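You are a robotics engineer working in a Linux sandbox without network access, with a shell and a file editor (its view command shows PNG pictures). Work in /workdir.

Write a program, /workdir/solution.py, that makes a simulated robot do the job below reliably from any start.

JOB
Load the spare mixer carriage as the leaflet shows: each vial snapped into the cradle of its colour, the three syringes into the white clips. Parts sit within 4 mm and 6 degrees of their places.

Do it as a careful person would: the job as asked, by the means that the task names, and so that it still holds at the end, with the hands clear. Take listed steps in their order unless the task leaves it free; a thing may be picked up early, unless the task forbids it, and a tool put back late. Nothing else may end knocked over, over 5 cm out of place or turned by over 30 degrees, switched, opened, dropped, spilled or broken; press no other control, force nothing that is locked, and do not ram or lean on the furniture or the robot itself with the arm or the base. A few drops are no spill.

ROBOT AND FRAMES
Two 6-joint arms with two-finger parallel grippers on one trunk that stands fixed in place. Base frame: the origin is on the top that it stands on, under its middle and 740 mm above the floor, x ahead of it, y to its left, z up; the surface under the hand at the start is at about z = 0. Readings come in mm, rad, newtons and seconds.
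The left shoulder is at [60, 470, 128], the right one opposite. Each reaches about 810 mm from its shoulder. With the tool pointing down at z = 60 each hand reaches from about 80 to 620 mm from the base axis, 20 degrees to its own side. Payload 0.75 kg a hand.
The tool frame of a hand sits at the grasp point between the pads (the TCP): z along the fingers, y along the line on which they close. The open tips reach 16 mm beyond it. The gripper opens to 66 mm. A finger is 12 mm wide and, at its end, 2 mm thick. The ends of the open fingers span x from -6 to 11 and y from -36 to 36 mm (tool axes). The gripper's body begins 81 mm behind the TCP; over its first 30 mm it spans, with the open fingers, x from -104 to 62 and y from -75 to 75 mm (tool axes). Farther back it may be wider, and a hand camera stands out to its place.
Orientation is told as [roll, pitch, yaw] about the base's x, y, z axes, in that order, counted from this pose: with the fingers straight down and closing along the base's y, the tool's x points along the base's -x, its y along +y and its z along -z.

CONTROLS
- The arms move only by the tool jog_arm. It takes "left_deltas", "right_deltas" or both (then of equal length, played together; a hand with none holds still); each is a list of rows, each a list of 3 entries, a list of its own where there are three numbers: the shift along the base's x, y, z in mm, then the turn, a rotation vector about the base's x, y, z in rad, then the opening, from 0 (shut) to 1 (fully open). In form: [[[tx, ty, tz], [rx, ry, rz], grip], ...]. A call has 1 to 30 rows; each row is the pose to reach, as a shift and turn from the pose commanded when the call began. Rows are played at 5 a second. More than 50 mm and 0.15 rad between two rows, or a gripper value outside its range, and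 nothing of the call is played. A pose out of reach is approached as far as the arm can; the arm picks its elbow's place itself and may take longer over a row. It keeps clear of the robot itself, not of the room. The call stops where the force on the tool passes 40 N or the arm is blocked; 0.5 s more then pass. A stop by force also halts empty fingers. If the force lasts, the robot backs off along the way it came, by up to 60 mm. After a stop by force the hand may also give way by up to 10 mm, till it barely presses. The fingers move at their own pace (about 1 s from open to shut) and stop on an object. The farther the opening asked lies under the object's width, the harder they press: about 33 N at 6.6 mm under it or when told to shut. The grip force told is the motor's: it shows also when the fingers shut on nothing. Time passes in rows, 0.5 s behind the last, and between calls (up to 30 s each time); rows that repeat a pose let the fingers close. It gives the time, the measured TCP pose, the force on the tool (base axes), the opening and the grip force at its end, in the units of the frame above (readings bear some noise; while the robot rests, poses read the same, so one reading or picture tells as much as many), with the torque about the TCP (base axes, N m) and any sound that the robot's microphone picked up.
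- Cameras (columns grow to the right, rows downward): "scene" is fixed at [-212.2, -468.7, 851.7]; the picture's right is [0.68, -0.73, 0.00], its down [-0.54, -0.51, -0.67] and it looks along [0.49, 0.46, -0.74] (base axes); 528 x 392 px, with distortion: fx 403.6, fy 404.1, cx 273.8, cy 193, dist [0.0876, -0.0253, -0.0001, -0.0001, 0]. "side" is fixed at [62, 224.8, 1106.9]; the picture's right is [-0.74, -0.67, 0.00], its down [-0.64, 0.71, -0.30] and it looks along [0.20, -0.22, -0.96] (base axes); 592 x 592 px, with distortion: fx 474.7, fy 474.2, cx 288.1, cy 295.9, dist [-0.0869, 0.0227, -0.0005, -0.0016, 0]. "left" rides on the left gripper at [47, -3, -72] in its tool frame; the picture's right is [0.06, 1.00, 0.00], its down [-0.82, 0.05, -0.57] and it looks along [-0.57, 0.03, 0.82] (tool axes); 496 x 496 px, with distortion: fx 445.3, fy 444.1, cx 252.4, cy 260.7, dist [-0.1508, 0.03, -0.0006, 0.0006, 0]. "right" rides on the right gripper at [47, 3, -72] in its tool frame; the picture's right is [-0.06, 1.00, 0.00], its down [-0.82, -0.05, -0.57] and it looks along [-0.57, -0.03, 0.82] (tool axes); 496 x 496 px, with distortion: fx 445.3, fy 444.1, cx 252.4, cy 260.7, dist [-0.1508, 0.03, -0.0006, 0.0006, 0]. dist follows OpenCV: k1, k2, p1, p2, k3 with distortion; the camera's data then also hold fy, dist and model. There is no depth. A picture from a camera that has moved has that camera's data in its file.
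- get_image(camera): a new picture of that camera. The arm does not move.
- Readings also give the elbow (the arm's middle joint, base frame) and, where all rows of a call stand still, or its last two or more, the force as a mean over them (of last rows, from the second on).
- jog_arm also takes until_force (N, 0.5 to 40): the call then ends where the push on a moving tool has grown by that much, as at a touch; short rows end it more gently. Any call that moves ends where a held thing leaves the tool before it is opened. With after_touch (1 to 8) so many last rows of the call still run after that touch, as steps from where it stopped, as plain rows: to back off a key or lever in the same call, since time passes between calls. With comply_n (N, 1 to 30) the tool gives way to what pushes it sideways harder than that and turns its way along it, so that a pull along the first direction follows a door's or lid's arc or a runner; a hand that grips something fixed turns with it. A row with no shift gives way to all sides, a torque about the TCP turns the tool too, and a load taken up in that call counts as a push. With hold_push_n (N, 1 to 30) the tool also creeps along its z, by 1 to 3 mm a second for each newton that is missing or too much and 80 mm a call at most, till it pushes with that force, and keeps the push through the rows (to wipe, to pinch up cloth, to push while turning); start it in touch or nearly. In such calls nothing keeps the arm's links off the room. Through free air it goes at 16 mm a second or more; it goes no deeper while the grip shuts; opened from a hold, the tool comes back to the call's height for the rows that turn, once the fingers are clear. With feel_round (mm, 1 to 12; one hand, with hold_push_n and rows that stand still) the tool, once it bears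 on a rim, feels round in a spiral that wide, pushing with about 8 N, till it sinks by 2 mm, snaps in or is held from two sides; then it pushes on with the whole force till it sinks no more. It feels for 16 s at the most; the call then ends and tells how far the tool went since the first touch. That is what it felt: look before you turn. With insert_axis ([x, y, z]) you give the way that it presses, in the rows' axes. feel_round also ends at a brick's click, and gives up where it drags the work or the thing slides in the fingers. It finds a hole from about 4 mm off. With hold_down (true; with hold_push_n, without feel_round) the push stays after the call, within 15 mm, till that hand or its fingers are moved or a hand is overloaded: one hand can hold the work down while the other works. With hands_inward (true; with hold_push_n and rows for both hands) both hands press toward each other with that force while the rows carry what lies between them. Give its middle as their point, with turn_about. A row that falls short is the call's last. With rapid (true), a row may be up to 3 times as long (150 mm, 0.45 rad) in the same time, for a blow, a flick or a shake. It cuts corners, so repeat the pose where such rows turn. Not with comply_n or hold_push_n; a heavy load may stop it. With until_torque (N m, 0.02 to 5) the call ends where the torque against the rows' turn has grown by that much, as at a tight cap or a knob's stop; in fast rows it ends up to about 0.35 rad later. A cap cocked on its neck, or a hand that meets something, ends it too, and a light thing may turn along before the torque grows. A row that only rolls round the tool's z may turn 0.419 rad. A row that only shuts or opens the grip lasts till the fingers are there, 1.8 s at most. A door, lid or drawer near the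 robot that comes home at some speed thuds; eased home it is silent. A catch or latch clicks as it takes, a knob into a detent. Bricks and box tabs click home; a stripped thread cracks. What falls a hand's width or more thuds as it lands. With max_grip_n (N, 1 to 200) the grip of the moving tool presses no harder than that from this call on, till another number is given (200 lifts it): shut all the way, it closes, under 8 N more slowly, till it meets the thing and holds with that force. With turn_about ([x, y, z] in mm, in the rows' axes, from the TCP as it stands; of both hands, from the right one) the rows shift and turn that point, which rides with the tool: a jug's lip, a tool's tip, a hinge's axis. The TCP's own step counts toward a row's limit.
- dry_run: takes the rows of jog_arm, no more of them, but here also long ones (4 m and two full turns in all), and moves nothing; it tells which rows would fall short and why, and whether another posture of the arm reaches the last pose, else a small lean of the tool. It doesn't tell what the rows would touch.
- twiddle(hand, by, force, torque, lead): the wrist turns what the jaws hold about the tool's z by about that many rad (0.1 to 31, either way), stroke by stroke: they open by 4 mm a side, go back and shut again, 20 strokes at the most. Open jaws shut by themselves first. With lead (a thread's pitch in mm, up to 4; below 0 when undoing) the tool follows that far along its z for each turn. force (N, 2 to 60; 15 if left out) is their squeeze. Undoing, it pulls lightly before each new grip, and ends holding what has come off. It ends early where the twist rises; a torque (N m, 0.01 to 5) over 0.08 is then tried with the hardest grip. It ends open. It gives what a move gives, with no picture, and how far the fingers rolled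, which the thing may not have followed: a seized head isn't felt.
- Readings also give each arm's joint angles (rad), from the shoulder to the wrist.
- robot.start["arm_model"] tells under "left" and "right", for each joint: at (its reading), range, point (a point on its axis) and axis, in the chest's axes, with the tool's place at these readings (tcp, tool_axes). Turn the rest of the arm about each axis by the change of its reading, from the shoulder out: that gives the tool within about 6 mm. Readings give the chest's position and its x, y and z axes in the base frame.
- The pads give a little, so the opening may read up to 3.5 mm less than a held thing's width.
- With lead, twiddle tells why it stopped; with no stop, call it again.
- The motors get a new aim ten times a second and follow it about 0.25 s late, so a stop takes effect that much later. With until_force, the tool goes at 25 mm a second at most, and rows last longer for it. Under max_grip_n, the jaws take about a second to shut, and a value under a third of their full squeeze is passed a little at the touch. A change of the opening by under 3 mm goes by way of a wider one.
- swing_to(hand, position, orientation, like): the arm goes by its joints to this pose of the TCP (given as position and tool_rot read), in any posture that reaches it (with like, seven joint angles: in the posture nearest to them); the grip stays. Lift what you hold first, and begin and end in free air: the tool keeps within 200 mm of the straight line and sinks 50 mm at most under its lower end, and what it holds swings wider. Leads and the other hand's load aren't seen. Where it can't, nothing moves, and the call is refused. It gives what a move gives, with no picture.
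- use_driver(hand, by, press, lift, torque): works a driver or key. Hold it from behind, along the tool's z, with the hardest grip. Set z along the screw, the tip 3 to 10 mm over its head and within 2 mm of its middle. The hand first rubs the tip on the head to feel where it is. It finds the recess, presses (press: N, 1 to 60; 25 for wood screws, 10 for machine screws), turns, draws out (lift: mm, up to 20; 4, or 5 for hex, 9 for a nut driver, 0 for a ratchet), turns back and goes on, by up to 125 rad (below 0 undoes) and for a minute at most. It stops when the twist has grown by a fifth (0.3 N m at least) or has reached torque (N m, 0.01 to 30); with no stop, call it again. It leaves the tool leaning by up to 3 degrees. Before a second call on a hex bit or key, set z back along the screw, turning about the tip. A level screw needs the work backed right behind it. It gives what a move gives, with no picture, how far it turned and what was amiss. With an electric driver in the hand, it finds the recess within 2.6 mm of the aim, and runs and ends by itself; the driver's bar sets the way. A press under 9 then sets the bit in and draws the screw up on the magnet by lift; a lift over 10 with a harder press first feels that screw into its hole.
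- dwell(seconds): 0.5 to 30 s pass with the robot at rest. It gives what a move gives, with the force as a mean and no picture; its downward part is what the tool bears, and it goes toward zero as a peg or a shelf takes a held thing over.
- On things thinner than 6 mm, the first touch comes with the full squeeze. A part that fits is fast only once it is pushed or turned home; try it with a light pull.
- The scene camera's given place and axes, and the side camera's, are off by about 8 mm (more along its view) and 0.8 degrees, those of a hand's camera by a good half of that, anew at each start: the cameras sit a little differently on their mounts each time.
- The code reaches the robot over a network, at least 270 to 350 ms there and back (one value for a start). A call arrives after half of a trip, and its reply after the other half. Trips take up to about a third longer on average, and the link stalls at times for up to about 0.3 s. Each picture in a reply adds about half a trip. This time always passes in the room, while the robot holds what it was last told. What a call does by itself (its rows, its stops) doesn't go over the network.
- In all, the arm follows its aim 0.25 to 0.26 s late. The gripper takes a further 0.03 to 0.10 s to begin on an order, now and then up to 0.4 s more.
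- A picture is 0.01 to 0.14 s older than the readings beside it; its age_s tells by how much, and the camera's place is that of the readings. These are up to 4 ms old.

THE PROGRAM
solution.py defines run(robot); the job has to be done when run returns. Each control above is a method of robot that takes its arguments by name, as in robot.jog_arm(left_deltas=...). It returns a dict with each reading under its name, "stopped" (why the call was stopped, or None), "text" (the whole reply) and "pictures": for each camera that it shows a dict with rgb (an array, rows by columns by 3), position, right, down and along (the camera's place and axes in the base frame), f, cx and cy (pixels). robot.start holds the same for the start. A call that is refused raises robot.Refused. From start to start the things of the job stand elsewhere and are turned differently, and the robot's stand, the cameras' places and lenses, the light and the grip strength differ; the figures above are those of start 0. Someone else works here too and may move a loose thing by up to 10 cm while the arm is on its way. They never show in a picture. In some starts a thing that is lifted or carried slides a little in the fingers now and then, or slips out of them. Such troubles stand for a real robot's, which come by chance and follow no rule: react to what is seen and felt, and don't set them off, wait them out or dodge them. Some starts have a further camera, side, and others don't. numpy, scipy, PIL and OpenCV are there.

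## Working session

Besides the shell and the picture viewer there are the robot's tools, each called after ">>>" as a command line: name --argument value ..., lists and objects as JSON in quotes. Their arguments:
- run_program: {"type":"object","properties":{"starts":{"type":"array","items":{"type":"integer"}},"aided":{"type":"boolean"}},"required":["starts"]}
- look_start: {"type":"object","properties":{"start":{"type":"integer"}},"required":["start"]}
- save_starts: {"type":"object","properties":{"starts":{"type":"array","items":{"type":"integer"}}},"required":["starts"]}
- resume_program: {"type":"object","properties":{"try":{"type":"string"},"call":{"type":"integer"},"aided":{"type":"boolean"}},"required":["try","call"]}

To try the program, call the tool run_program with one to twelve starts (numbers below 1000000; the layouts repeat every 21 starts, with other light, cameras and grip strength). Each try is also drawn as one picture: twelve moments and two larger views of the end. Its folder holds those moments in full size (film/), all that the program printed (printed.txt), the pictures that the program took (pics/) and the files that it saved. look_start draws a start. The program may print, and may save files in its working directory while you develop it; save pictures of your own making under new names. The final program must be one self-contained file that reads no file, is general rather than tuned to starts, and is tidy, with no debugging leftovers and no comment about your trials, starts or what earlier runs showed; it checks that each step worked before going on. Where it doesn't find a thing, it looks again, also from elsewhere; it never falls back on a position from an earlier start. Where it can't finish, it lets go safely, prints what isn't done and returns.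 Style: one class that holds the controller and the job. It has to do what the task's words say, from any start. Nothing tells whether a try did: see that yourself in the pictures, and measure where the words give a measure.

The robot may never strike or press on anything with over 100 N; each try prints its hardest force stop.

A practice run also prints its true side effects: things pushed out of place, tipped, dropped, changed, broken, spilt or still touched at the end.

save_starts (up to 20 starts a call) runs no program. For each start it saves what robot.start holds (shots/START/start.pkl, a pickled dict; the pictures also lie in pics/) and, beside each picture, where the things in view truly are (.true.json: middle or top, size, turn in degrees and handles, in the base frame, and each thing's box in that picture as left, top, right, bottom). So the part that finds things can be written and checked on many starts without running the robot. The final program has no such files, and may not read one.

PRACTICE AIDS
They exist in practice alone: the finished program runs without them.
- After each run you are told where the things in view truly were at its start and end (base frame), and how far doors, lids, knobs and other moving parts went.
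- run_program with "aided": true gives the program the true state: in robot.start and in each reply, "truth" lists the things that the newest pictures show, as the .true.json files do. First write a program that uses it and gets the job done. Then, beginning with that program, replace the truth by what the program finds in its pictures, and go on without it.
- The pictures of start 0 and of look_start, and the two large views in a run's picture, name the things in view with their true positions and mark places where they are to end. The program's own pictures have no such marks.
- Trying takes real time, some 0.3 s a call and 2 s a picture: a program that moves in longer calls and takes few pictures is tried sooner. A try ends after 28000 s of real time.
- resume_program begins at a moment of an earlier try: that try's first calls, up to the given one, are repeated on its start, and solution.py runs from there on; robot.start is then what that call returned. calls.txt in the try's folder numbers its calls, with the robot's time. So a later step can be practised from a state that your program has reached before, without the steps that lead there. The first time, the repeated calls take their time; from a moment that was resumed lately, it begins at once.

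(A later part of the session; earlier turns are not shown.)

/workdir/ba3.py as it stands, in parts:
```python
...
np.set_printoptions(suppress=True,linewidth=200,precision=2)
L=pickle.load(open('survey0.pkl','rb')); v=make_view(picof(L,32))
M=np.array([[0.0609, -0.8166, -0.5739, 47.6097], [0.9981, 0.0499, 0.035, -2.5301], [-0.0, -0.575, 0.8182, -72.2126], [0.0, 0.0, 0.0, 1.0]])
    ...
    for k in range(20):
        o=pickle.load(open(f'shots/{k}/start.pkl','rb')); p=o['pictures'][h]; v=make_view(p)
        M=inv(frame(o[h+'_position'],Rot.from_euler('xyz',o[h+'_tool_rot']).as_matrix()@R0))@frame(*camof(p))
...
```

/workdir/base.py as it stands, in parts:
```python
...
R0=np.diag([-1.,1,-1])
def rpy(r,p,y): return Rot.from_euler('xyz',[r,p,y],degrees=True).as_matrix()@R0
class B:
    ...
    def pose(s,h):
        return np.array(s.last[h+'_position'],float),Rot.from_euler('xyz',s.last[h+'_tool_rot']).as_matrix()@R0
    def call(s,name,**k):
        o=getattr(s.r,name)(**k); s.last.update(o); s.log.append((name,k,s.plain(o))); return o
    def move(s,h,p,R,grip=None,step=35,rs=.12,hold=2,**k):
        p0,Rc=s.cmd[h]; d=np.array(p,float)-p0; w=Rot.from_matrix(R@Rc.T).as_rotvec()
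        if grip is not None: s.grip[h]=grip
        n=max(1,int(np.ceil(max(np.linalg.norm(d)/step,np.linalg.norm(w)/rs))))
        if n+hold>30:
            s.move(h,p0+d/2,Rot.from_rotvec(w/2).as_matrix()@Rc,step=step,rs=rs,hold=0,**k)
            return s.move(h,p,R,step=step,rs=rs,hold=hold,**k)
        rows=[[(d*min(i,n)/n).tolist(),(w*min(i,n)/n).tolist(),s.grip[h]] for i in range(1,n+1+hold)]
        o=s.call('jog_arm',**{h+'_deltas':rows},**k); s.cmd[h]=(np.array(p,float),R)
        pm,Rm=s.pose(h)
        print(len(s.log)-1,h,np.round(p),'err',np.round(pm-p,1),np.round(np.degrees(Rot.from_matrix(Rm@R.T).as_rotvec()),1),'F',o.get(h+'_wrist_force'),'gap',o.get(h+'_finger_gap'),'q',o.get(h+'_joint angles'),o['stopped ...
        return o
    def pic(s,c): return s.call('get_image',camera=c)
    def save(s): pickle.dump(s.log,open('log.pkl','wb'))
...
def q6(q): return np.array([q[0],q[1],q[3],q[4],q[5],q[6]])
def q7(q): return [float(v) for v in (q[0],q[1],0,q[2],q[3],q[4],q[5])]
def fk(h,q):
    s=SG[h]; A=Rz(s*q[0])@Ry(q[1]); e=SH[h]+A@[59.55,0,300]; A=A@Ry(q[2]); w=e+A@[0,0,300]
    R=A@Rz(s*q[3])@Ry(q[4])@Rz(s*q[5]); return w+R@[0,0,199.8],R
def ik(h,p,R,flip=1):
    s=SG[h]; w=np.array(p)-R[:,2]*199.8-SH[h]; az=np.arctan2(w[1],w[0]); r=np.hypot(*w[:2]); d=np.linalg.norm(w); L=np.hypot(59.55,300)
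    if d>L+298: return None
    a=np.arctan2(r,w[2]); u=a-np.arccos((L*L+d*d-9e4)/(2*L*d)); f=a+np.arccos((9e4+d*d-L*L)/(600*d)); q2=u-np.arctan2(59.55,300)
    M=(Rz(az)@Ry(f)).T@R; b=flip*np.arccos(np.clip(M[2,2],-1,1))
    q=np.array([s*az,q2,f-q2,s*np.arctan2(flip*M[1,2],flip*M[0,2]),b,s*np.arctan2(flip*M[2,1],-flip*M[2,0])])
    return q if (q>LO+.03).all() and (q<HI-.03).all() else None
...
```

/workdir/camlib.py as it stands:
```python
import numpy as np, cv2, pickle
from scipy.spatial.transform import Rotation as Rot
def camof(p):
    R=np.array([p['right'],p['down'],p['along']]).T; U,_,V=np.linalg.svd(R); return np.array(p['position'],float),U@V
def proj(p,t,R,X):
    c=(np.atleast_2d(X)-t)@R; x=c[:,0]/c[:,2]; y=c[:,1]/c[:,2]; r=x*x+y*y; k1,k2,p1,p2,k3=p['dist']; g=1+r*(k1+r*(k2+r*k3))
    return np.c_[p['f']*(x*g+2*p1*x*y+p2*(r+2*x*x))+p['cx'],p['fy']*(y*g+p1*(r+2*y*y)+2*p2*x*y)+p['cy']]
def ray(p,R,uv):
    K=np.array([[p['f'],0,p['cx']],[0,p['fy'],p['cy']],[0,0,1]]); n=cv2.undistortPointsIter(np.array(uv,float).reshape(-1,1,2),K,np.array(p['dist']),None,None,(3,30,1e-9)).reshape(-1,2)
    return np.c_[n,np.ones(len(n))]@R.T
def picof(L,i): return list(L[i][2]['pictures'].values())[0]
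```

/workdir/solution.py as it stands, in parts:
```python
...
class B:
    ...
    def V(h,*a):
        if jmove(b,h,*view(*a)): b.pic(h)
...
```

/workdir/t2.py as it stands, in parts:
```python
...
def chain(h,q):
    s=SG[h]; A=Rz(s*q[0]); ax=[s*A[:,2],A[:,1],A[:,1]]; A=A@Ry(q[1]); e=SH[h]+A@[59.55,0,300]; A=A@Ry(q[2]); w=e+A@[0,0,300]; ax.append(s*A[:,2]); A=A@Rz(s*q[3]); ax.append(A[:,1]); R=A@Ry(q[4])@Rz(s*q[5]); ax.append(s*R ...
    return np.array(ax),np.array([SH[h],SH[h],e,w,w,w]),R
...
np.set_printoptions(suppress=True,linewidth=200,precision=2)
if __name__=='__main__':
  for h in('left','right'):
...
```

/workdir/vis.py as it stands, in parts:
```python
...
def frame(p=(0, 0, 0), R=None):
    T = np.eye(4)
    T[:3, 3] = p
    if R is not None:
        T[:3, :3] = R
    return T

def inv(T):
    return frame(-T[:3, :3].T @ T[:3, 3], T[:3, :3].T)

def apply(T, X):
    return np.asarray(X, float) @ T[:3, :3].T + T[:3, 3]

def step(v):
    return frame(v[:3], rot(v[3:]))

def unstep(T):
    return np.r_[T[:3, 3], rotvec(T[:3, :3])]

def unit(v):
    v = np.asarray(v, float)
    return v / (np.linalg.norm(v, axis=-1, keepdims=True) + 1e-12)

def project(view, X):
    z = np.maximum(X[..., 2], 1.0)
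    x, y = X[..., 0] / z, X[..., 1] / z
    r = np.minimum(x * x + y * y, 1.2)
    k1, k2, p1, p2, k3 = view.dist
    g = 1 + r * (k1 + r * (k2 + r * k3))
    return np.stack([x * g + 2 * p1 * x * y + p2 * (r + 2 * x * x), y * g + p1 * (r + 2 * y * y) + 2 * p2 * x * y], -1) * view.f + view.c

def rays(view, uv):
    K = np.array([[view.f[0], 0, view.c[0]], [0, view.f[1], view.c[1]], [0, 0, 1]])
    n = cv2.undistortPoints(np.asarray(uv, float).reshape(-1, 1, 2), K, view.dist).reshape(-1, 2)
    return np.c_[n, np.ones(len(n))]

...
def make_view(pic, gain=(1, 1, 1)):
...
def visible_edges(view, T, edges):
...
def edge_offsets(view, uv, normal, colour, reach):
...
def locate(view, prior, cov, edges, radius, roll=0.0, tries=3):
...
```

```bash
cd /workdir; cat > ba4.py <<'E'
from vis import *
from base import *
from camlib import camof,picof
from scipy.optimize import least_squares
np.set_printoptions(suppress=True,linewidth=200,precision=2)
L=pickle.load(open('survey0.pkl','rb'))
for h in('left','right'):
    A=[];b=[];RR=[]
    for i,l in enumerate(L):
        if l[0]=='get_image' and l[1]['camera']==h and L[i-1][0]=='jog_arm':
            o=L[i-1][2]; R=Rot.from_euler('xyz',o[h+'_tool_rot']).as_matrix()@R0; t,Rc=camof(picof(L,i))
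            A.append(np.c_[R,np.eye(3)]); b.append(t-o[h+'_position']); RR.append(R.T@Rc)
    x=np.linalg.lstsq(np.vstack(A),np.concatenate(b),rcond=None)[0]; r=(np.vstack(A)@x-np.concatenate(b)).reshape(-1,3); print(h,x,r.std(0),abs(r).max(0),Rot.from_matrix(RR).mean().as_euler('ZYZ',degrees=True),Rot.from_matrix(RR).as_euler('ZYZ',degrees=True).std(0))
MN={h:frame([47.45,s*2.8,-72.15],Rot.from_euler('ZYZ',[s*3.42,-35.1,90],degrees=True).as_matrix()) for h,s in SG.items()}
cams=[]
for h in('left','right'):
    for k in range(20):
        o=pickle.load(open(f'shots/{k}/start.pkl','rb')); vs=[(make_view(o['pictures'][h]),o[h+'_finger_gap'])]
        if k==0 and h=='left': vs+=[(make_view(picof(L,i)),L[i-1][2]['left_finger_gap']) for i in(85,87,89)]*4
        if (h,k)!=('left',9): cams.append([h,vs,None])
p=np.array([8.43,.1,14.8,-.82,0,14.6,8.4,1,14.8,17,14,-20,-20.9,5.7,-40])
def fp(p,gap):
    A,B_,A2,O1,I1=p.reshape(5,3);P,D=[],[]
    for sg in(-1,1):
        for a,b,n in((A,B_,20),(A2,O1,40),(B_,I1,50)):
            a,b=[(x+[0,gap/2,0])*[1,sg,1] for x in(a,b)]; P+=[a+(b-a)*(i+1)/(n+1) for i in range(n)]; D+=[unit(b-a)]*n
    return np.array(P),np.array(D)
C=np.array(['']*220)
pi=p.copy(); pi[6:12]=[8.43,-.9,14.83,-8.3,45,7.8]
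for c in cams:
    v,g=c[1][0]; X=fp(pi,g)
    c[2]=max((locate(v,inv(MN[c[0]]@frame([0,0,dz])),np.diag([10,10,10,.02,.02,.02])**2,lambda e:(*X,C),40,0,1) for dz in(-10,-5,0,5,10)),key=lambda f:f.support).T
from scipy.optimize import least_squares
obs=[]
for ci,c in enumerate(cams):
    for v,g in c[1]:
        X,D=fp(pi,g); P,I,uv,n=visible_edges(v,c[2],lambda e:(X,D,np.arange(220))); off,m=edge_offsets(v,uv,n,C[I],6); k=m>.5
        obs.append((ci,g,I[k],unit(rays(v,(uv+off[:,None]*n)[k]))))
def res(x,ret=False):
    Q=x[:15].reshape(5,3); r=[(x[:15]-p)*np.array([.1,3,.1,.1,.1,.1,1,1,1,.01,.01,10,.01,.01,10])]; E=x[15:].reshape(-1,6); r.append((E/[3,3,6,.3,.3,.3]).ravel()*.5); z=[]
    for ci,g,I,ry in obs:
        T=inv(MN[cams[ci][0]]@step(E[ci]*[1,1,1,.01745,.01745,.01745])); N=[]
        for sg in(-1,1):
            Y=apply(T,(Q+[0,g/2,0])*[1,sg,1]); N+=[np.cross(Y[a],Y[b]) for a,b in((0,1),(2,3),(1,4))]
        seg=np.searchsorted([20,60,110,130,170],I,'right'); d=(unit(N)[seg]*ry).sum(1)*445; r.append(d); z.append((g,[np.median(abs(d[seg==k])).round(2) for k in range(6)]))
    return z if ret else np.concatenate(r)
x0=np.r_[p,np.concatenate([unstep(inv(MN[c[0]])@inv(c[2]))*[1,1,1,57.3,57.3,57.3] for c in cams])]
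s=least_squares(res,x0,loss='soft_l1',f_scale=.7,max_nfev=25); print(s.x[:15].reshape(5,3)); E=s.x[15:].reshape(-1,6); print(E[0],E[19],E.mean(0),E.std(0))
for z in res(s.x,1)[:4]: print(z[0],np.array(z[1]))
E
time python3 ba4.py
```

```text
left [ 47.44  -2.84 -71.53   0.53   0.62   0.66] [0.14 0.17 0.16] [0.24 0.4  0.4 ] [176.52  35.09 -90.01] [0.07 0.04 0.09]
right [ 47.41   2.78 -71.67   1.19   1.24   0.26] [0.17 0.13 0.21] [0.44 0.22 0.64] [-176.61   35.07  -90.03] [0.15 0.04 0.18]
[[  8.57   0.05  12.73]
 [  0.22  -0.04  12.51]
 [  7.22   1.08  19.89]
 [-24.91  99.56 -19.38]
 [-18.86   5.37 -40.  ]]
[-1.88 -0.91 -0.08 -0.45  0.78 -0.37] [ -0.1    2.51 -10.43   0.49   0.16  -0.01] [-0.23 -0.01 -1.54 -0.16  0.36 -0.05] [2.01 2.25 5.26 0.54 0.58 0.31]
65.7 [0.15 4.52 0.3  0.33 0.74 0.54]
49.7 [0.27 6.89 0.08 0.28 2.21 0.24]
32.9 [0.12 5.39 0.24 0.22 2.35 0.24]
16.8 [0.14 0.33 0.17 0.14 1.87 0.11]
numpy/_core/fromnumeric.py:3860: RuntimeWarning: Mean of empty slice.
  return _methods._mean(a, axis=axis, dtype=dtype,
numpy/_core/_methods.py:144: RuntimeWarning: invalid value encountered in scalar divide
  ret = ret.dtype.type(ret / rcount)

real	1m9.895s
user	1m14.426s
sys	0m0.867s
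```

```bash
cd /workdir; cat > t4.py <<'E'
from vis import *
from camlib import picof
import pickle
np.set_printoptions(suppress=True,linewidth=200,precision=1)
L=pickle.load(open('survey0.pkl','rb'))
M=frame([47.43,-2.8,-71.6],Rotation.from_euler('ZYZ',[-3.44,-35.08,90],degrees=True).as_matrix())@frame([-1.5,-.6,2.2])
for i,g in((32,65.7),(85,49.7),(87,32.9),(89,16.8),(91,0)):
    v=make_view(picof(L,i)); im=v.rgb.mean(2); out=[]
    for u in list(range(2,250,30))+list(range(493,250,-30)):
        col=im[160:300,u]; k=np.flatnonzero(col<85)
        if len(k) and col[k[0]:k[0]+12].max()<85:
            d=M[:3,:3]@rays(v,[u,160+k[0]-.5])[0]; e=M[:3,3]
            n=np.array([1,0,.213]); X=e+d*((np.array([8.43,0,14.83])-e)@n/(d@n)); out.append((u,160+k[0],abs(X[1])-g/2,X[2]))
    print(g); print(np.array(out).T)
E
python3 t4.py
```

```text
65.7
[[  2.   62.   92.  493.  463.  433. ]
 [164.  175.  166.  215.  203.  192. ]
 [ 24.6   6.9   3.9   8.5   6.    2.9]
 [ 18.9  10.   19.4  -1.9   5.2  12.6]]
49.7
[[  2.   32.   62.   92.  122.  152.  182.  493.  463.  433.  403.  373. ]
 [207.  198.  189.  179.  170.  231.  224.  228.  216.  204.  192.  199. ]
 [ 15.6  13.3  10.6   7.9   4.5  -9.3 -12.8  12.    9.5   6.7   3.6  -4.7]
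 [-12.1  -6.8  -0.6   7.5  16.4 -19.8 -16.4  -9.8  -4.    2.7  10.6   3.3]]
32.9
[[  2.   32.   62.   92.  122.  152.  182.  493.  463.  433.  403.  373.  343. ]
 [229.  218.  207.  197.  186.  176.  224.  246.  233.  220.  206.  193.  181. ]
 [ 18.9  17.   14.8  12.2   9.3   5.6  -4.4  15.6  13.3  10.8   8.2   5.    0.9]
 [-21.6 -16.7 -11.   -4.9   3.   12.  -16.4 -18.5 -13.4  -7.6  -0.2   8.   17. ]]
16.8
[[  2.   32.   62.   92.  122.  152.  182.  212.  493.  463.  433.  403.  373.  343.  313. ]
 [256.  243.  231.  219.  206.  195.  183.  172.  268.  254.  239.  224.  210.  195.  182. ]
 [ 22.4  20.8  18.8  16.5  14.   10.8   7.    2.1  19.1  17.1  15.   12.6   9.7   6.4   2.1]
 [-30.1 -25.9 -21.3 -16.   -9.2  -2.2   7.3  18.4 -26.6 -22.3 -17.  -10.8  -4.1   4.9  14.2]]
0
[[  2.   32.   62.   92.  122.  152.  182.  212.  242.  463.  433.  403.  373.  343.  313.  283.  253. ]
 [283.  287.  273.  256.  241.  225.  211.  196.  181.  282.  271.  254.  237.  220.  204.  188.  176. ]
 [ 27.4  24.   22.3  20.6  18.5  16.1  12.9   9.1   4.1  21.3  18.7  16.7  14.3  11.6   8.1   3.8   1.8]
 [-36.5 -37.  -33.6 -28.9 -23.8 -17.4 -10.4  -1.   11.4 -31.1 -28.4 -23.5 -17.7 -10.7  -2.6   7.5  16.5]]
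```

```bash
cd /workdir; sed -i 's/^pi=p.copy().*/pi=p.copy()/; s/8.4,1,14.8,17,14,-20/8.4,2.4,14.8,15.8,17.3,-20/; s/47.45,s\*2.8,-72.15/47.43,s*2.8,-71.6/; s/\[.1,3,.1,.1,.1,.1,1,1,1/[.1,3,1,.1,.1,1,1,1,10/; s/.ravel()\*.5); z=/.ravel()*2); z=/' ba4.py; time python3 ba4.py 2>/dev/null
```

```text
left [ 47.44  -2.84 -71.53   0.53   0.62   0.66] [0.14 0.17 0.16] [0.24 0.4  0.4 ] [176.52  35.09 -90.01] [0.07 0.04 0.09]
right [ 47.41   2.78 -71.67   1.19   1.24   0.26] [0.17 0.13 0.21] [0.44 0.22 0.64] [-176.61   35.07  -90.03] [0.15 0.04 0.18]
[[  9.06   0.03  14.6 ]
 [ -0.69  -0.04  14.51]
 [  9.03   1.88  14.8 ]
 [ 15.9   17.53 -20.  ]
 [-20.7    5.62 -40.  ]]
[-1.73 -0.8   1.71 -0.19  0.67 -0.28] [ 0.51  2.04 -8.73  0.07 -0.12  0.11] [ 0.33  0.09  0.19 -0.05  0.05  0.06] [2.24 2.46 5.26 0.24 0.36 0.27]
65.7 [0.26 0.12 0.07 0.1  0.25 0.52]
49.7 [0.14 0.13 0.14 0.09 0.1  0.31]
32.9 [0.13 0.05 0.24 0.31 0.19 0.14]
16.8 [0.1  0.17 0.18 0.15 0.27 0.24]
real	0m43.196s
user	0m45.767s
sys	0m0.707s
```

```bash
cd /workdir
cat base.py > solution.py; cat >> solution.py <<'E'
def run(robot):
    b=B(robot); np.set_printoptions(suppress=True,linewidth=200,precision=2)
    def st(h,p,R,tag):
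        pm,Rm=b.pose(h); print(tag,b.last['clock'],pm-p,np.degrees(q6(b.last[h+'_joint angles'])-ik(h,p,R)),b.last[h+'_wrist_force'],b.last['stopped'])
    try:
        h='left'; p=np.array([300,120,200.]); R=rpy(0,-20,0)
        o=b.call('swing_to',hand=h,position=p.tolist(),orientation=[0,np.radians(-20),0],like=q7(ik(h,p,R))); b.cmd[h]=(p,R); st(h,p,R,'swing'); print([k for k in o if not k.startswith(('left_','right_'))])
        for i in range(8): b.call('dwell',seconds=.5 if i<5 else 3); st(h,p,R,'dwell')
        for tgt in ([300,120,200.],[300,120,170.],[303,120,170.],[301,118,170.],[380,0,170]):
            tgt=np.array(tgt,float); qt=ik(h,tgt,R); qc=ik(h,*b.cmd[h])+qt-ik(h,p,R); p=tgt
            for i in range(5):
                P=fk(h,qc); p0,Rc=b.cmd[h]; n=int(np.linalg.norm(P[0]-p0)/30)+1
                b.call('jog_arm',left_deltas=[[((P[0]-p0)*min(k,n)/n).tolist(),(Rot.from_matrix(P[1]@Rc.T).as_rotvec()*min(k,n)/n).tolist(),1] for k in range(1,n+2)]); b.cmd[h]=P
                st(h,p,R,'servo%d'%i); qc=qc+qt-q6(b.last[h+'_joint angles'])
        h='right'; p=np.array([400,-400,40.]); R=rpy(0,0,0)
        o=b.call('swing_to',hand=h,position=[400,-400,200],orientation=[0,0,0],like=q7(ik(h,p,R)))
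        o=b.call('swing_to',hand=h,position=p.tolist(),orientation=[0,0,0],like=q7(ik(h,p,R))); st(h,p,R,'swing')
        o=b.call('jog_arm',right_deltas=[[[0,0,-3*k],[0,0,0],1] for k in range(1,20)],until_force=8); st(h,p,R,'touch'); print({k:o[k] for k in o if not k.startswith(('left_','right_','text','chest'))})
        for d in (0,0,2,2,2,2,4,10,-26,-4,-4,-4):
            b.call('jog_arm',right_deltas=[[[0,0,d],[0,0,0],1]]*3); st(h,p,R,'d%d'%d)
    finally: b.save()
E
```

```text
(no output)
```

>>> run_program --starts '[0]' --aided true

```text
start 0: the program ran to its end; ended at 76 s after 49 calls; force stops 0; side effects: none; picture: runs/005_start0/film.png
truly, at the start (base frame, mm): green-capped vial middle [318.0, 468.0, 55.0], turned 74.0 degrees; yellow-capped vial middle [371.0, 70.0, 55.0], turned -135.0 degrees; red-capped vial middle [346.0, 373.0, 55.0], turned 31.0 degrees; blue-capped vial middle [419.0, 227.0, 55.0], turned -56.0 degrees; diluent syringe middle [274.0, -279.0, 9.0], turned -88.0 degrees; diluent syringe middle [263.0, -334.0, 9.0], turned -90.0 degrees; diluent syringe middle [272.0, -406.0, 9.0], turned -80.0 degrees; blue cradle right clip middle [316.0, -75.0, 82.0], turned to -0.0 degrees (shut 0.0, open 14.0); blue cradle left clip middle [316.0, -21.0, 82.0], turned to -0.0 degrees (shut 0.0, open 14.0); red cradle right clip middle [316.0, 2.0, 82.0], turned to -0.0 degrees (shut 0.0, open 14.0); carriage first clip left jaw middle [253.0, -104.0, 68.0], turned to -0.0 degrees (shut 0.0, open 14.0); carriage first clip right jaw middle [253.0, -124.0, 68.0], turned to -0.0 degrees (shut 0.0, open 14.0); carriage second clip left jaw middle [253.0, -154.0, 68.0], turned to -0.0 degrees (shut 0.0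, open 14.0); carriage second clip right jaw middle [253.0, -174.0, 68.0], turned to -0.0 degrees (shut 0.0, open 14.0); red cradle left clip middle [316.0, 56.0, 82.0], turned to -0.0 degrees (shut 0.0, open 14.0); green cradle left clip middle [316.0, 210.0, 82.0], turned to -0.0 degrees (shut 0.0, open 14.0)
truly, at the end (base frame, mm): green-capped vial middle [318.0, 468.0, 55.0], turned 74.0 degrees; yellow-capped vial middle [371.0, 70.0, 55.0], turned -135.0 degrees; red-capped vial middle [346.0, 373.0, 55.0], turned 31.0 degrees; blue-capped vial middle [419.0, 227.0, 55.0], turned -56.0 degrees; diluent syringe middle [274.0, -279.0, 9.0], turned -88.0 degrees; diluent syringe middle [263.0, -334.0, 9.0], turned -90.0 degrees; diluent syringe middle [272.0, -406.0, 9.0], turned -80.0 degrees; red cradle right clip middle [316.0, 2.0, 82.0], turned to -0.0 degrees (shut 0.0, open 14.0); red cradle left clip middle [316.0, 56.0, 82.0], turned to -0.0 degrees (shut 0.0, open 14.0); blue cradle left clip middle [316.0, -21.0, 82.0], turned to -0.0 degrees (shut 0.0, open 14.0); yellow cradle right clip middle [316.0, 79.0, 82.0], turned to -0.0 degrees (shut 0.0, open 14.0); blue cradle right clip middle [316.0, -75.0, 82.0], turned to -0.0 degrees (shut 0.0, open 14.0); yellow cradle left clip middle [316.0, 133.0, 82.0], turned to -0.0 degrees (shut 0.0, open 14.0); green cradle right clip middle [316.0, 156.0, 82.0], turned to -0.0 degrees (shut 0.0, open 14.0); carriage first clip left jaw middle [253.0, -104.0, 68.0], turned to -0.0 degrees (shut 0.0, open 14.0); carriage first clip right jaw middle [253.0, -124.0, 68.0], turned to -0.0 degrees (shut 0.0, open 14.0)
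truly, parts that move: blue cradle right clip turns from 0 (shut) to 14 (open) degrees: -0 at the start, -0 to -0 on the way, -0 at the end; blue cradle left clip turns from 0 (shut) to 14 (open) degrees: -0 at the start, -0 to -0 on the way, -0 at the end; red cradle right clip turns from 0 (shut) to 14 (open) degrees: -0 at the start, -0 to -0 on the way, -0 at the end; carriage first clip left jaw turns from 0 (shut) to 14 (open) degrees: -0 at the start, -0 to -0 on the way, -0 at the end; carriage first clip right jaw turns from 0 (shut) to 14 (open) degrees: -0 at the start, -0 to -0 on the way, -0 at the end; carriage second clip left jaw turns from 0 (shut) to 14 (open) degrees: -0 at the start, -0 to -0 on the way, -0 at the end; carriage second clip right jaw turns from 0 (shut) to 14 (open) degrees: -0 at the start, -0 to -0 on the way, -0 at the end; red cradle left clip turns from 0 (shut) to 14 (open) degrees: -0 at the start, -0 to -0 on the way, -0 at the end
.0, 82.0], 'moves': 'turns', 'axis': [-1.0, 0.0, 0.0], 'pivot': [316.0, 57.0, 53.0], 'now': -0.0, 'shut_open': [0.0, 14.0]}, {'name': 'blue cradle left clip', 'centre': [316.0, -21.0, 82.0], 'moves': 'turns', 'axis': [-1.0, 0.0, 0.0], 'pivot': [316.0, -20.0, 53.0], 'now': -0.0, 'shut_open': [0.0, 14.0]}, {'name': 'yellow cradle right clip', 'centre': [316.0, 79.0, 82.0], 'moves': 'turns', 'axis': [1.0, 0.0, 0.0], 'pivot': [316.0, 78.0, 53.0], 'now': -0.0, 'shut_open': [0.0, 14.0]}, {'name': 'blue cradle right clip', 'centre': [316.0, -75.0, 82.0], 'moves': 'turns', 'axis': [1.0, 0.0, 0.0], 'pivot': [316.0, -76.0, 53.0], 'now': -0.0, 'shut_open': [0.0, 14.0]}, {'name': 'yellow cradle left clip', 'centre': [316.0, 133.0, 82.0], 'moves': 'turns', 'axis': [-1.0, 0.0, 0.0], 'pivot': [316.0, 134.0, 53.0],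 'now': -0.0, 'shut_open': [0.0, 14.0]}, {'name': 'green cradle right clip', 'centre': [316.0, 156.0, 82.0], 'moves': 'turns', 'axis': [1.0, 0.0, 0.0], 'pivot': [316.0, 155.0, 53.0], 'now': -0.0, 'shut_open': [0.0, 14.0]}, {'name': 'carriage first clip left jaw', 'centre': [253.0, -104.0, 68.0], 'moves': 'turns', 'axis': [-1.0, 0.0, 0.0], 'pivot': [253.0, -104.0, 53.0], 'now': -0.0, 'shut_open': [0.0, 14.0]}, {'name': 'carriage first clip right jaw', 'centre': [253.0, -124.0, 68.0], 'moves': 'turns', 'axis': [1.0, 0.0, 0.0], 'pivot': [253.0, -124.0, 53.0], 'now': -0.0, 'shut_open': [0.0, 14.0]}], 'pictures': {}}
d0 59.8 [ -0.3   0.5 -23.4] [ 0.17  3.03  1.16 -0.11 -3.82  0.17] [-0.7, 0.2, 1.4] None
d0 61.2 [ -0.3   0.5 -23.4] [ 0.17  3.03  1.16 -0.11 -3.82  0.17] [-0.2, 0.3, 0.0] None
d2 62.7 [ -0.7   0.5 -23.4] [ 0.17  3.03  1.16 -0.11 -3.65  0.17] [1.1, 0.6, -1.8] None
d2 64.2 [ -1.8   0.3 -23.2] [ 0.17  3.03  1.16 -0.11 -3.3   0.17] [1.6, 0.7, -1.3] None
d2 65.6 [ -3.1   0.  -21.9] [ 0.17  2.86  1.16 -0.11 -2.73  0.17] [0.6, 0.1, -2.3] None
d2 67.1 [ -3.8   0.  -21.2] [ 0.17  2.74  1.16 -0.11 -2.44  0.17] [-0.2, -0.2, -1.8] None
d4 68.5 [ -4.9  -0.3 -17.9] [ 0.17  2.23  1.1  -0.11 -1.7   0.17] [-0.8, -0.4, -1.4] None
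d10 70.0 [-4.9 -0.4 -7.9] [ 0.17  1.02  0.47 -0.11  0.08  0.17] [-0.5, 0.3, -1.3] None
d-26 71.5 [  2.3   1.1 -23.3] [ 0.17  3.03  1.16 -0.11 -4.45  0.17] [0.0, 0.5, 9.4] None
d-4 73.0 [  2.3   1.1 -23.4] [ 0.17  3.03  1.16 -0.11 -4.51  0.17] [-5.0, -0.5, 18.6] None
d-4 74.4 [  2.4   1.1 -23.5] [ 0.17  3.03  1.16 -0.11 -4.62  0.34] [-7.2, -1.4, 25.9] None
d-4 75.9 [  2.4   1.1 -23.6] [ 0.17  3.03  1.27 -0.17 -4.73  0.46] [-11.0, -0.9, 36.4] None
```

```bash
cd /workdir; head -36 runs/005_start0/printed.txt
```

```text
swing 1.5 [-0.3  0.5 -3. ] [-0.16  0.4  -0.17  0.62  0.47 -0.64] [1.3, 0.0, 1.7] None
['stopped', 'text', 'clock', 'chest position', 'chest axes', 'truth', 'pictures']
dwell 2.9 [-0.5  0.8 -3.9] [-0.16  0.4  -0.05  0.5   0.29 -0.53] [0.1, 0.2, 1.4] None
dwell 4.2 [-0.5  0.8 -4.1] [-0.16  0.51  0.06  0.5   0.29 -0.53] [0.1, -0.5, 0.8] None
dwell 5.6 [-0.6  0.9 -4.4] [-0.16  0.51  0.06  0.5   0.29 -0.53] [-0.6, 0.4, 0.2] None
dwell 7.0 [-0.7  1.  -4.7] [-0.16  0.51  0.06  0.5   0.29 -0.53] [0.4, 0.4, 0.3] None
dwell 8.3 [-0.8  1.1 -4.9] [-0.16  0.51  0.18  0.5   0.29 -0.53] [0.1, -0.9, 0.8] None
dwell 12.2 [-0.5  1.  -5.4] [-0.16  0.51  0.18  0.5   0.29 -0.53] [-0.8, 0.7, 1.3] None
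dwell 16.1 [-0.6  1.1 -5.8] [-0.16  0.63  0.24  0.5   0.29 -0.41] [0.3, -0.1, 0.3] None
dwell 19.9 [-0.6  1.1 -6.3] [-0.16  0.63  0.24  0.5   0.29 -0.41] [-0.9, 0.3, 0.5] None
servo0 21.2 [-0.6  1.1 -6.4] [-0.16  0.63  0.24  0.5   0.29 -0.41] [-0.3, 0.5, 1.1] None
servo1 22.5 [ 1.3  0.2 -5.6] [-0.16  0.63  0.24 -0.13 -0.34 -0.24] [1.2, -1.3, 0.4] None
servo2 23.8 [-0.4 -0.3 -4.3] [ 0.24  0.4   0.24 -0.19 -0.11  0.67] [0.6, -1.5, -0.9] None
servo3 25.0 [-0.8  0.5 -0.4] [ 0.24 -0.12  0.24 -0.19  0.01  0.39] [-0.2, -1.0, -1.0] None
servo4 26.3 [-0.2  0.4  0.6] [ 0.13 -0.12  0.06 -0.19  0.06 -0.01] [0.0, -0.3, -2.3] None
servo0 27.8 [0.7 0.2 9.1] [-0.16 -1.   -0.4   0.13  0.14 -0.67] [0.0, -1.2, -0.3] None
servo1 29.1 [0.4 0.8 3.2] [-0.16 -0.65  0.29  0.13 -0.49 -0.15] [0.3, -0.3, 1.1] None
servo2 30.3 [ 0.6  2.7 -2.9] [-0.16  0.15  0.41 -0.16  0.02  0.13] [-1.4, 2.2, -0.2] None
servo3 31.6 [ 0.   1.7 -2.2] [ 0.01  0.21  0.12 -0.04  0.19  0.25] [-2.4, 2.6, -1.7] None
servo4 32.8 [ 0.2 -0.2  0.6] [ 0.01  0.21 -0.4   0.02  0.42  0.13] [-0.7, 2.1, -0.6] None
servo0 34.1 [-2.2 -1.6  2.4] [ 0.41 -0.04 -0.47  0.07  0.47  0.26] [-2.0, 2.6, -1.4] None
servo1 35.4 [-0.4 -2.6  2. ] [ 0.12  0.07 -0.47  0.07 -0.04  0.15] [-1.1, 0.0, 0.8] None
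servo2 36.6 [ 0.4 -2.4  1.9] [ 0.    0.07 -0.47  0.07 -0.16  0.03] [-0.9, -1.3, 1.2] None
servo3 37.9 [-0.5  1.1 -1.6] [ 0.    0.19  0.16 -0.04  0.19  0.03] [0.0, -0.5, 0.9] None
servo4 39.1 [-0.3  0.8 -1.7] [ 0.    0.19  0.16 -0.1   0.07 -0.25] [-0.6, 0.7, 0.1] None
servo0 40.4 [ 1.7  2.9 -1.8] [-0.39  0.02  0.38 -0.06 -0.11 -0.62] [-0.4, 0.8, -0.2] None
servo1 41.7 [-0.3  1.8 -1.9] [-0.04  0.02  0.38 -0.06  0.01 -0.45] [-0.9, 2.7, -1.0] None
servo2 42.9 [-0.5  0.1  0.1] [ 0.13  0.02 -0.02 -0.06  0.07  0.3 ] [-1.2, 3.1, -1.8] None
servo3 44.2 [-0.2 -0.4  0.6] [ 0.13  0.02 -0.13  0.    0.07  0.3 ] [-1.6, 1.9, 0.0] None
servo4 45.4 [-0.2 -0.6  0.7] [ 0.13  0.02 -0.13  0.    0.07  0.3 ] [-0.9, 1.7, -1.5] None
servo0 47.3 [-13.7  25.3   1.7] [ 0.05 -7.72 13.05 -0.24 -4.31  2.19] [-5.0, 12.3, -3.0] None
servo1 48.3 [-13.5  25.2   1.8] [ 0.05 -7.72 12.94 -0.24 -4.31  2.13] [-6.1, 12.2, -2.3] None
servo2 49.4 [-13.5  25.2   1.9] [ 0.05 -7.6  12.94 -0.24 -4.31  2.13] [-5.5, 12.6, -2.5] None
servo3 50.5 [-12.7  24.3   1. ] [-0.01 -7.49 12.82 -0.24 -4.53  1.9 ] [-4.8, 11.3, -1.1] None
servo4 51.7 [-11.1  21.2 -13.5] [-0.13 -7.37 15.51  0.16 -8.2   2.19] [0.0, 0.5, 2.0] None
swing 55.5 [-1.   0.5 -1.3] [ 0.17  0.33 -0.1  -0.11  0.36  0.17] [0.9, 0.5, 1.3] None
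```

```bash
cd /workdir; grep -A1 '^touch' runs/005_start0/printed.txt | cut -c1-500; cat base.py > solution.py; cat >> solution.py <<'E'
def run(robot):
    b=B(robot); rng=np.random.default_rng(1); D=[]; Q={}
    for h,p,r in(('left',[420,330,250.],[0,-20,0]),('right',[400,-330,250.],[0,0,150])):
        R=rpy(*r); Q[h]=ik(h,p,R)
        b.call('swing_to',hand=h,position=p,orientation=np.radians(r).tolist(),like=q7(Q[h])); b.cmd[h]=(np.array(p),R)
    Q0=dict(Q)
    for i in range(90):
        k={}; mode=0 if i<45 else 1+(i-45)//15
        wig=[[0,0],[1.2,-1,.8,-.6,.4,-.2,0],[2,-1.8,1.6,-1.4,1.2,-1,.8,-.6,.4,-.2,0],[1,1,-.8,-.8,.6,.6,-.4,-.4,.2,.2,0]][mode]
        for h in Q:
            Q[h]=Q[h]+np.radians(rng.normal(size=6)*rng.choice([.4,.8,1.3]))-.05*(Q[h]-Q0[h])
            p0,Rc=b.cmd[h]; P=[fk(h,Q[h]+np.radians(w)*np.array([1,1,-1,1,1,1])) for w in wig]
            k[h+'_deltas']=[[(u-p0).tolist(),Rot.from_matrix(V@Rc.T).as_rotvec().tolist(),1] for u,V in P]; b.cmd[h]=P[-1]
        o=b.call('jog_arm',**k)
        D.append((mode,{h:(Q[h],ik(h,*b.pose(h)),o[h+'_wrist_force'],o[h+'_ft_torque']) for h in Q}))
        pickle.dump(D,open('steps.pkl','wb'))
E
```

```text
touch 58.3 [ -0.3   0.5 -23.5] [ 0.17  3.03  1.16 -0.11 -3.82  0.17] [-0.4, 0.1, 4.0] stopped in row 10 (right hand): the force on the tool changed by as much as was asked; the commanded pose now lies on the row's line, as far along as the tool got
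{'stopped': "stopped in row 10 (right hand): the force on the tool changed by as much as was asked; the commanded pose now lies on the row's line, as far along as the tool got", 'clock': 58.3, "right joints allow a turn about the tool's z of": [2.793, -3.142], 'stopped in row 10 (right hand)': "the force on the tool changed by as much as was asked; the commanded pose now lies on the row's line, as far along as the tool got", 'truth': [{'name': 'green-capped vial', 'centre': [318.0, 468.0, 55.0],
```

>>> run_program --starts '[3,9]' --aided true

```text
start 3: the simulator could not run this start; take another

start 9: the simulator could not run this start; take another
```

```bash
cd /workdir; cat > t5.py <<'E'
import pickle,glob,numpy as np
from scipy.optimize import least_squares
np.set_printoptions(suppress=True,linewidth=200,precision=2)
for f in sorted(glob.glob('runs/*/steps.pkl')):
    D=pickle.load(open(f,'rb')); m=np.array([d[0] for d in D])
    for h in('left','right'):
        c=np.degrees([d[1][h][0] for d in D]); q=np.degrees([d[1][h][1] for d in D]); e=q-c
        print(f,h,len(D))
        for k in range(4): print('  mode',k,e[m==k].mean(0),e[m==k].std(0))
        out=[]
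        for j in range(6):
            def res(p):
                u=c[1:45,j]+p[0]; y=np.clip(q[:44,j],u-p[1],u+p[1]); return y+(u-y)*p[2]-q[1:45,j]
            s=least_squares(res,[e[:45,j].mean(),.3,.1]); out.append([*s.x,s.fun.std()])
        print('  bias,band,creep,res',*np.array(out).T)
E
python3 t5.py
```

```text
runs/006_start3/steps.pkl left 82
  mode 0 [-0.05  0.66  0.54  0.08  0.1  -0.01] [0.22 0.38 0.44 0.19 0.16 0.32]
  mode 1 [ 0.    0.75  0.47 -0.01  0.14 -0.  ] [0.09 0.11 0.18 0.1  0.1  0.13]
  mode 2 [ 0.01  0.76  0.53  0.03  0.15 -0.01] [0.06 0.08 0.09 0.12 0.09 0.12]
  mode 3 [-0.03  0.76  0.48  0.1   0.22 -0.03] [0.12 0.06 0.08 0.18 0.16 0.22]
  bias,band,creep,res [-0.03  0.69  0.66  0.08  0.1  -0.03] [0.34 0.49 0.81 0.18 0.23 0.71] [0.3  0.06 0.3  0.35 0.6  0.48] [0.09 0.08 0.11 0.16 0.14 0.14]
runs/006_start3/steps.pkl right 82
  mode 0 [-0.03  0.84  0.61 -0.01 -0.03  0.02] [0.31 0.43 0.44 0.16 0.19 0.28]
  mode 1 [-0.02  0.96  0.51  0.01  0.06 -0.  ] [0.07 0.13 0.12 0.09 0.17 0.09]
  mode 2 [-0.03  0.83  0.53  0.05  0.09 -0.02] [0.1  0.09 0.11 0.09 0.12 0.12]
  mode 3 [-0.07  0.89  0.44  0.03  0.07 -0.04] [0.03 0.08 0.13 0.09 0.1  0.07]
  bias,band,creep,res [-0.02  0.81  0.61  0.   -0.04 -0.04] [0.31 0.58 0.81 0.24 0.49 0.45] [-0.02  0.06  0.31  0.52  0.74  0.31] [0.1  0.07 0.13 0.13 0.17 0.13]
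runs/006_start9/steps.pkl left 82
  mode 0 [-0.04  0.67  0.52  0.08  0.08  0.02] [0.25 0.39 0.39 0.17 0.19 0.29]
  mode 1 [-0.    0.8   0.51  0.03  0.09  0.01] [0.15 0.14 0.15 0.07 0.18 0.18]
  mode 2 [-0.03  0.7   0.58 -0.01  0.14  0.02] [0.09 0.16 0.22 0.14 0.22 0.15]
  mode 3 [-0.05  0.69  0.57  0.14  0.36 -0.1 ] [0.06 0.1  0.14 0.1  0.07 0.2 ]
  bias,band,creep,res [0.02 0.67 0.58 0.09 0.07 0.03] [0.35 0.49 0.7  0.6  0.46 1.08] [0.18 0.03 0.3  0.79 0.82 0.64] [0.09 0.11 0.14 0.14 0.18 0.17]
runs/006_start9/steps.pkl right 82
  mode 0 [-0.06  0.75  0.62 -0.05  0.   -0.02] [0.24 0.41 0.41 0.16 0.16 0.29]
  mode 1 [-0.02  0.9   0.57 -0.03 -0.    0.04] [0.1  0.15 0.2  0.09 0.1  0.14]
  mode 2 [-0.01  0.84  0.43 -0.03  0.12 -0.03] [0.11 0.16 0.23 0.09 0.18 0.15]
  mode 3 [-0.08  0.83  0.47  0.02  0.22 -0.02] [0.12 0.1  0.19 0.08 0.12 0.12]
  bias,band,creep,res [-0.05  0.74  0.62 -0.04 -0.01 -0.05] [ 0.35  0.52  0.39  0.21 -0.13  0.35] [ 0.31  0.   -0.1   0.44  1.12  0.18] [0.11 0.09 0.15 0.12 0.16 0.16]
```

```bash
cd /workdir; ls -la runs/006_start3; tail -5 runs/006_start3/printed.txt runs/006_start3/calls.txt 2>&1 | cut -c1-300;  python3 - <<'E'
from base import *
np.set_printoptions(suppress=True,linewidth=200,precision=3)
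rng=np.random.default_rng(1); Q={}
for h,p,r in(('left',[420,330,250.],[0,-20,0]),('right',[400,-330,250.],[0,0,150])): Q[h]=ik(h,p,rpy(*r))
Q0=dict(Q)
for i in range(85):
    for h in Q:
        old=fk(h,Q[h]); Q[h]=Q[h]+np.radians(rng.normal(size=6)*rng.choice([.4,.8,1.3]))-.05*(Q[h]-Q0[h]); new=fk(h,Q[h])
        if i>79: print(i,h,Q[h],new[0],np.linalg.norm(new[0]-old[0]))
D=pickle.load(open('runs/006_start3/steps.pkl','rb')); print(D[-1])
E
```

```text
total 64
drwxr-xr-x 4 agent agent  4096 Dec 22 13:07 .
drwxr-xr-x 7 agent agent  4096 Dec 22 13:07 ..
drwxr-xr-x 2 agent agent  4096 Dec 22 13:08 .link
drwxr-xr-x 2 agent agent  4096 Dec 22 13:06 pics
-rw-r--r-- 1 agent agent     0 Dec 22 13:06 printed.txt
-rw-r--r-- 1 agent agent  5177 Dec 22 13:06 solution.py
-rw-r--r-- 1 agent agent 37361 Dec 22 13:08 steps.pkl
tail: option used in invalid context -- 5
80 left [ 0.391 -0.138  1.72  -0.243  1.234  0.54 ] [430.165 366.365 246.54 ] 18.22295032133813
80 right [ 0.437  0.026  1.478 -0.062  1.59  -2.245] [ 405.932 -322.033  247.178] 6.137528131889937
81 left [ 0.397 -0.126  1.688 -0.247  1.248  0.54 ] [434.202 363.467 252.613] 7.846318854649117
81 right [ 0.414  0.039  1.455 -0.056  1.612 -2.218] [ 409.996 -328.573  248.85 ] 7.879435635168725
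82 left [ 0.411 -0.106  1.673 -0.253  1.276  0.536] [433.157 359.697 248.622] 5.587801373485337
82 right [ 0.403  0.04   1.46  -0.059  1.611 -2.208] [ 411.33  -333.112  247.199] 5.010616927188594
83 left [ 0.415 -0.11   1.657 -0.257  1.273  0.552] [435.647 357.477 256.559] 8.60952706349099
83 right [ 0.443  0.019  1.452 -0.037  1.607 -2.228] [ 403.159 -315.4    257.624] 22.117111607499496
84 left [ 0.415 -0.105  1.634 -0.255  1.271  0.542] [440.174 355.229 262.73 ] 7.976178636449643
84 right [ 0.432  0.014  1.453 -0.025  1.606 -2.206] [ 403.263 -317.083  258.947] 2.1434179556388755
(3, {'left': (array([ 0.397, -0.126,  1.688, -0.247,  1.248,  0.54 ]), array([ 0.397, -0.111,  1.695, -0.246,  1.253,  0.542]), [0.8, 0.1, -0.2], [0.03, -0.04, 0.01]), 'right': (array([ 0.414,  0.039,  1.455, -0.056,  1.612, -2.218]), array([ 0.412,  0.054,  1.464, -0.056,  1.611, -2.218]), [-0.3, -0.1, 0.7], [-0.01, 0.05, 0.05])})
```

```bash
cd /workdir
cat > ba5.py <<'E'
from t2 import *
cal={'left':[.63,.34,-.38,-2.4,1.26,5.62,-.88,-.58,2.68,-.1,.19,.1],'right':[-.61,-.12,.01,1.77,.28,1.59,.26,2.47,-8.41,.15,.09,.07]}
def state(i,h):
    while L[i][0]=='get_image': i-=1
    return q6(L[i][2][h+'_joint angles'])
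def cam(i):
    h=L[i][1]['camera']; q=state(i,h); v=np.array(cal[h])
    return frame(*fk(h,q+np.radians(v[:6])))@inv(frame(*fk(h,q)))@frame(*camof(picof(L,i)))@step(v[6:]*[1,1,1,.01745,.01745,.01745])
if __name__=='__main__':
    def rect(i,o,ex,ey,w,h,s):
        v=make_view(picof(L,i)); u,t=np.meshgrid(np.arange(w*s)/s,np.arange(h*s)/s); X=np.array(o)+u[...,None]*ex+t[...,None]*ey
        return cv2.remap(picof(L,i)['rgb'][:,:,::-1],project(v,apply(inv(cam(i)),X)).astype('f4'),None,cv2.INTER_CUBIC)
    tiles=[]
    c=np.array([419,227,0.]); d=unit((cam(36)[:3,3]-c)*[1,1,0]); ex=np.cross([0,0,1],d); print(cam(36)[:3,3]-c)
    tiles.append(rect(36,c-30*ex+[0,0,150],ex,np.array([0,0,-1]),60,160,5))
    tiles.append(rect(69,[272-80*.985+25*.174,-406-80*.174-25*.985,8.5],np.array([-.174,.985,0]),np.array([.985,.174,0]),50,160,5))
    tiles.append(rect(69,[272-80*.985-25*.174,-406+80*.174-25*.985,8.5],np.array([.174,.985,0]),np.array([.985,-.174,0]),50,160,5))
    for t in tiles:
        for y in range(0,800,50): cv2.line(t,(0,y),(12,y),(0,0,255)); cv2.putText(t,str(y//5),(14,y+4),0,.35,(0,0,255))
    FS=[(x,y,z,r) for xs,y,z,r in(((1,7),1,12.6,2),((-1,8),3.5,5,3.5),((-3,8),6.5,-5,5.5),((-5,9),10,-17,7.5),((-9,11),13,-32,9.5),((-13,1,16),15,-48,11),((-8,10),15,-62,11)) for x in xs]
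    HS=[(x,y,-84,17) for x in(-8,10) for y in range(-60,61,20)]+[(52,0,-79,13),(32,0,-84,8),(-84,0,-112,32),(-45,0,-120,22),(0,0,-115,36),(0,0,-155,38),(0,0,-200,45)]
    col=[]
    for i in (74,94,83,76):
        q=state(i,'left')+np.radians(cal['left'][:6]); g=0 if i==94 else 33; S=np.array(HS+[(x,s*(y+g),z,r) for x,y,z,r in FS for s in(-1,1)],float)
        W=apply(frame(*fk('left',q)),S[:,:3]); ax,pt,R=chain('left',q); W=np.r_[W,[pt[2]+(pt[3]-pt[2])*k for k in(0,.2,.4,.6,.8)]]; r=np.r_[S[:,3],55,35,35,40,42]
        v=make_view(picof(L,i)); X=apply(inv(cam(i)),W); im=(255*(cv2.resize(picof(L,i)['rgb'][:,:,::-1],None,fx=1.25,fy=1.25)/255)**.6).astype('u1')
        for u,rr in zip(project(v,X),r*445/X[:,2]): cv2.circle(im,tuple((u*1.25).astype(int).tolist()),int(rr*1.25),(0,255,0))
        col.append(im[130:530,80:540])
    cv2.imwrite('v/a.png',np.hstack(tiles+[np.vstack(col[:2]),np.vstack(col[2:])]))
    A=[];b=[]
    for name,obs in {'knee':[(1,'scene',(597-528,92)),(4,'scene',(940-528,520-392)),(6,'scene',(428,915-784)),(9,'scene',(48,1335-1176))],'head':[(1,'scene',(602-528,35)),(4,'scene',(925-528,462-392)),(6,'scene',(428,862-784)),(1,'side',(278,540))]}.items():
        A=np.zeros((3,3));b=np.zeros(3)
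        for k,c,uv in obs:
            p=pickle.load(open(f'shots/{k}/start.pkl','rb'))['pictures'][c]; t,R=camof(p); d=unit(R@rays(make_view(p),uv)[0]); M=np.eye(3)-np.outer(d,d); A+=M; b+=M@t
        print(name,np.linalg.solve(A,b))
E
python3 ba5.py
```

```text
[-207.48   32.62  140.22]
knee [-159.1    -1.1   554.91]
head [-107.48  -13.65  674.44]
```

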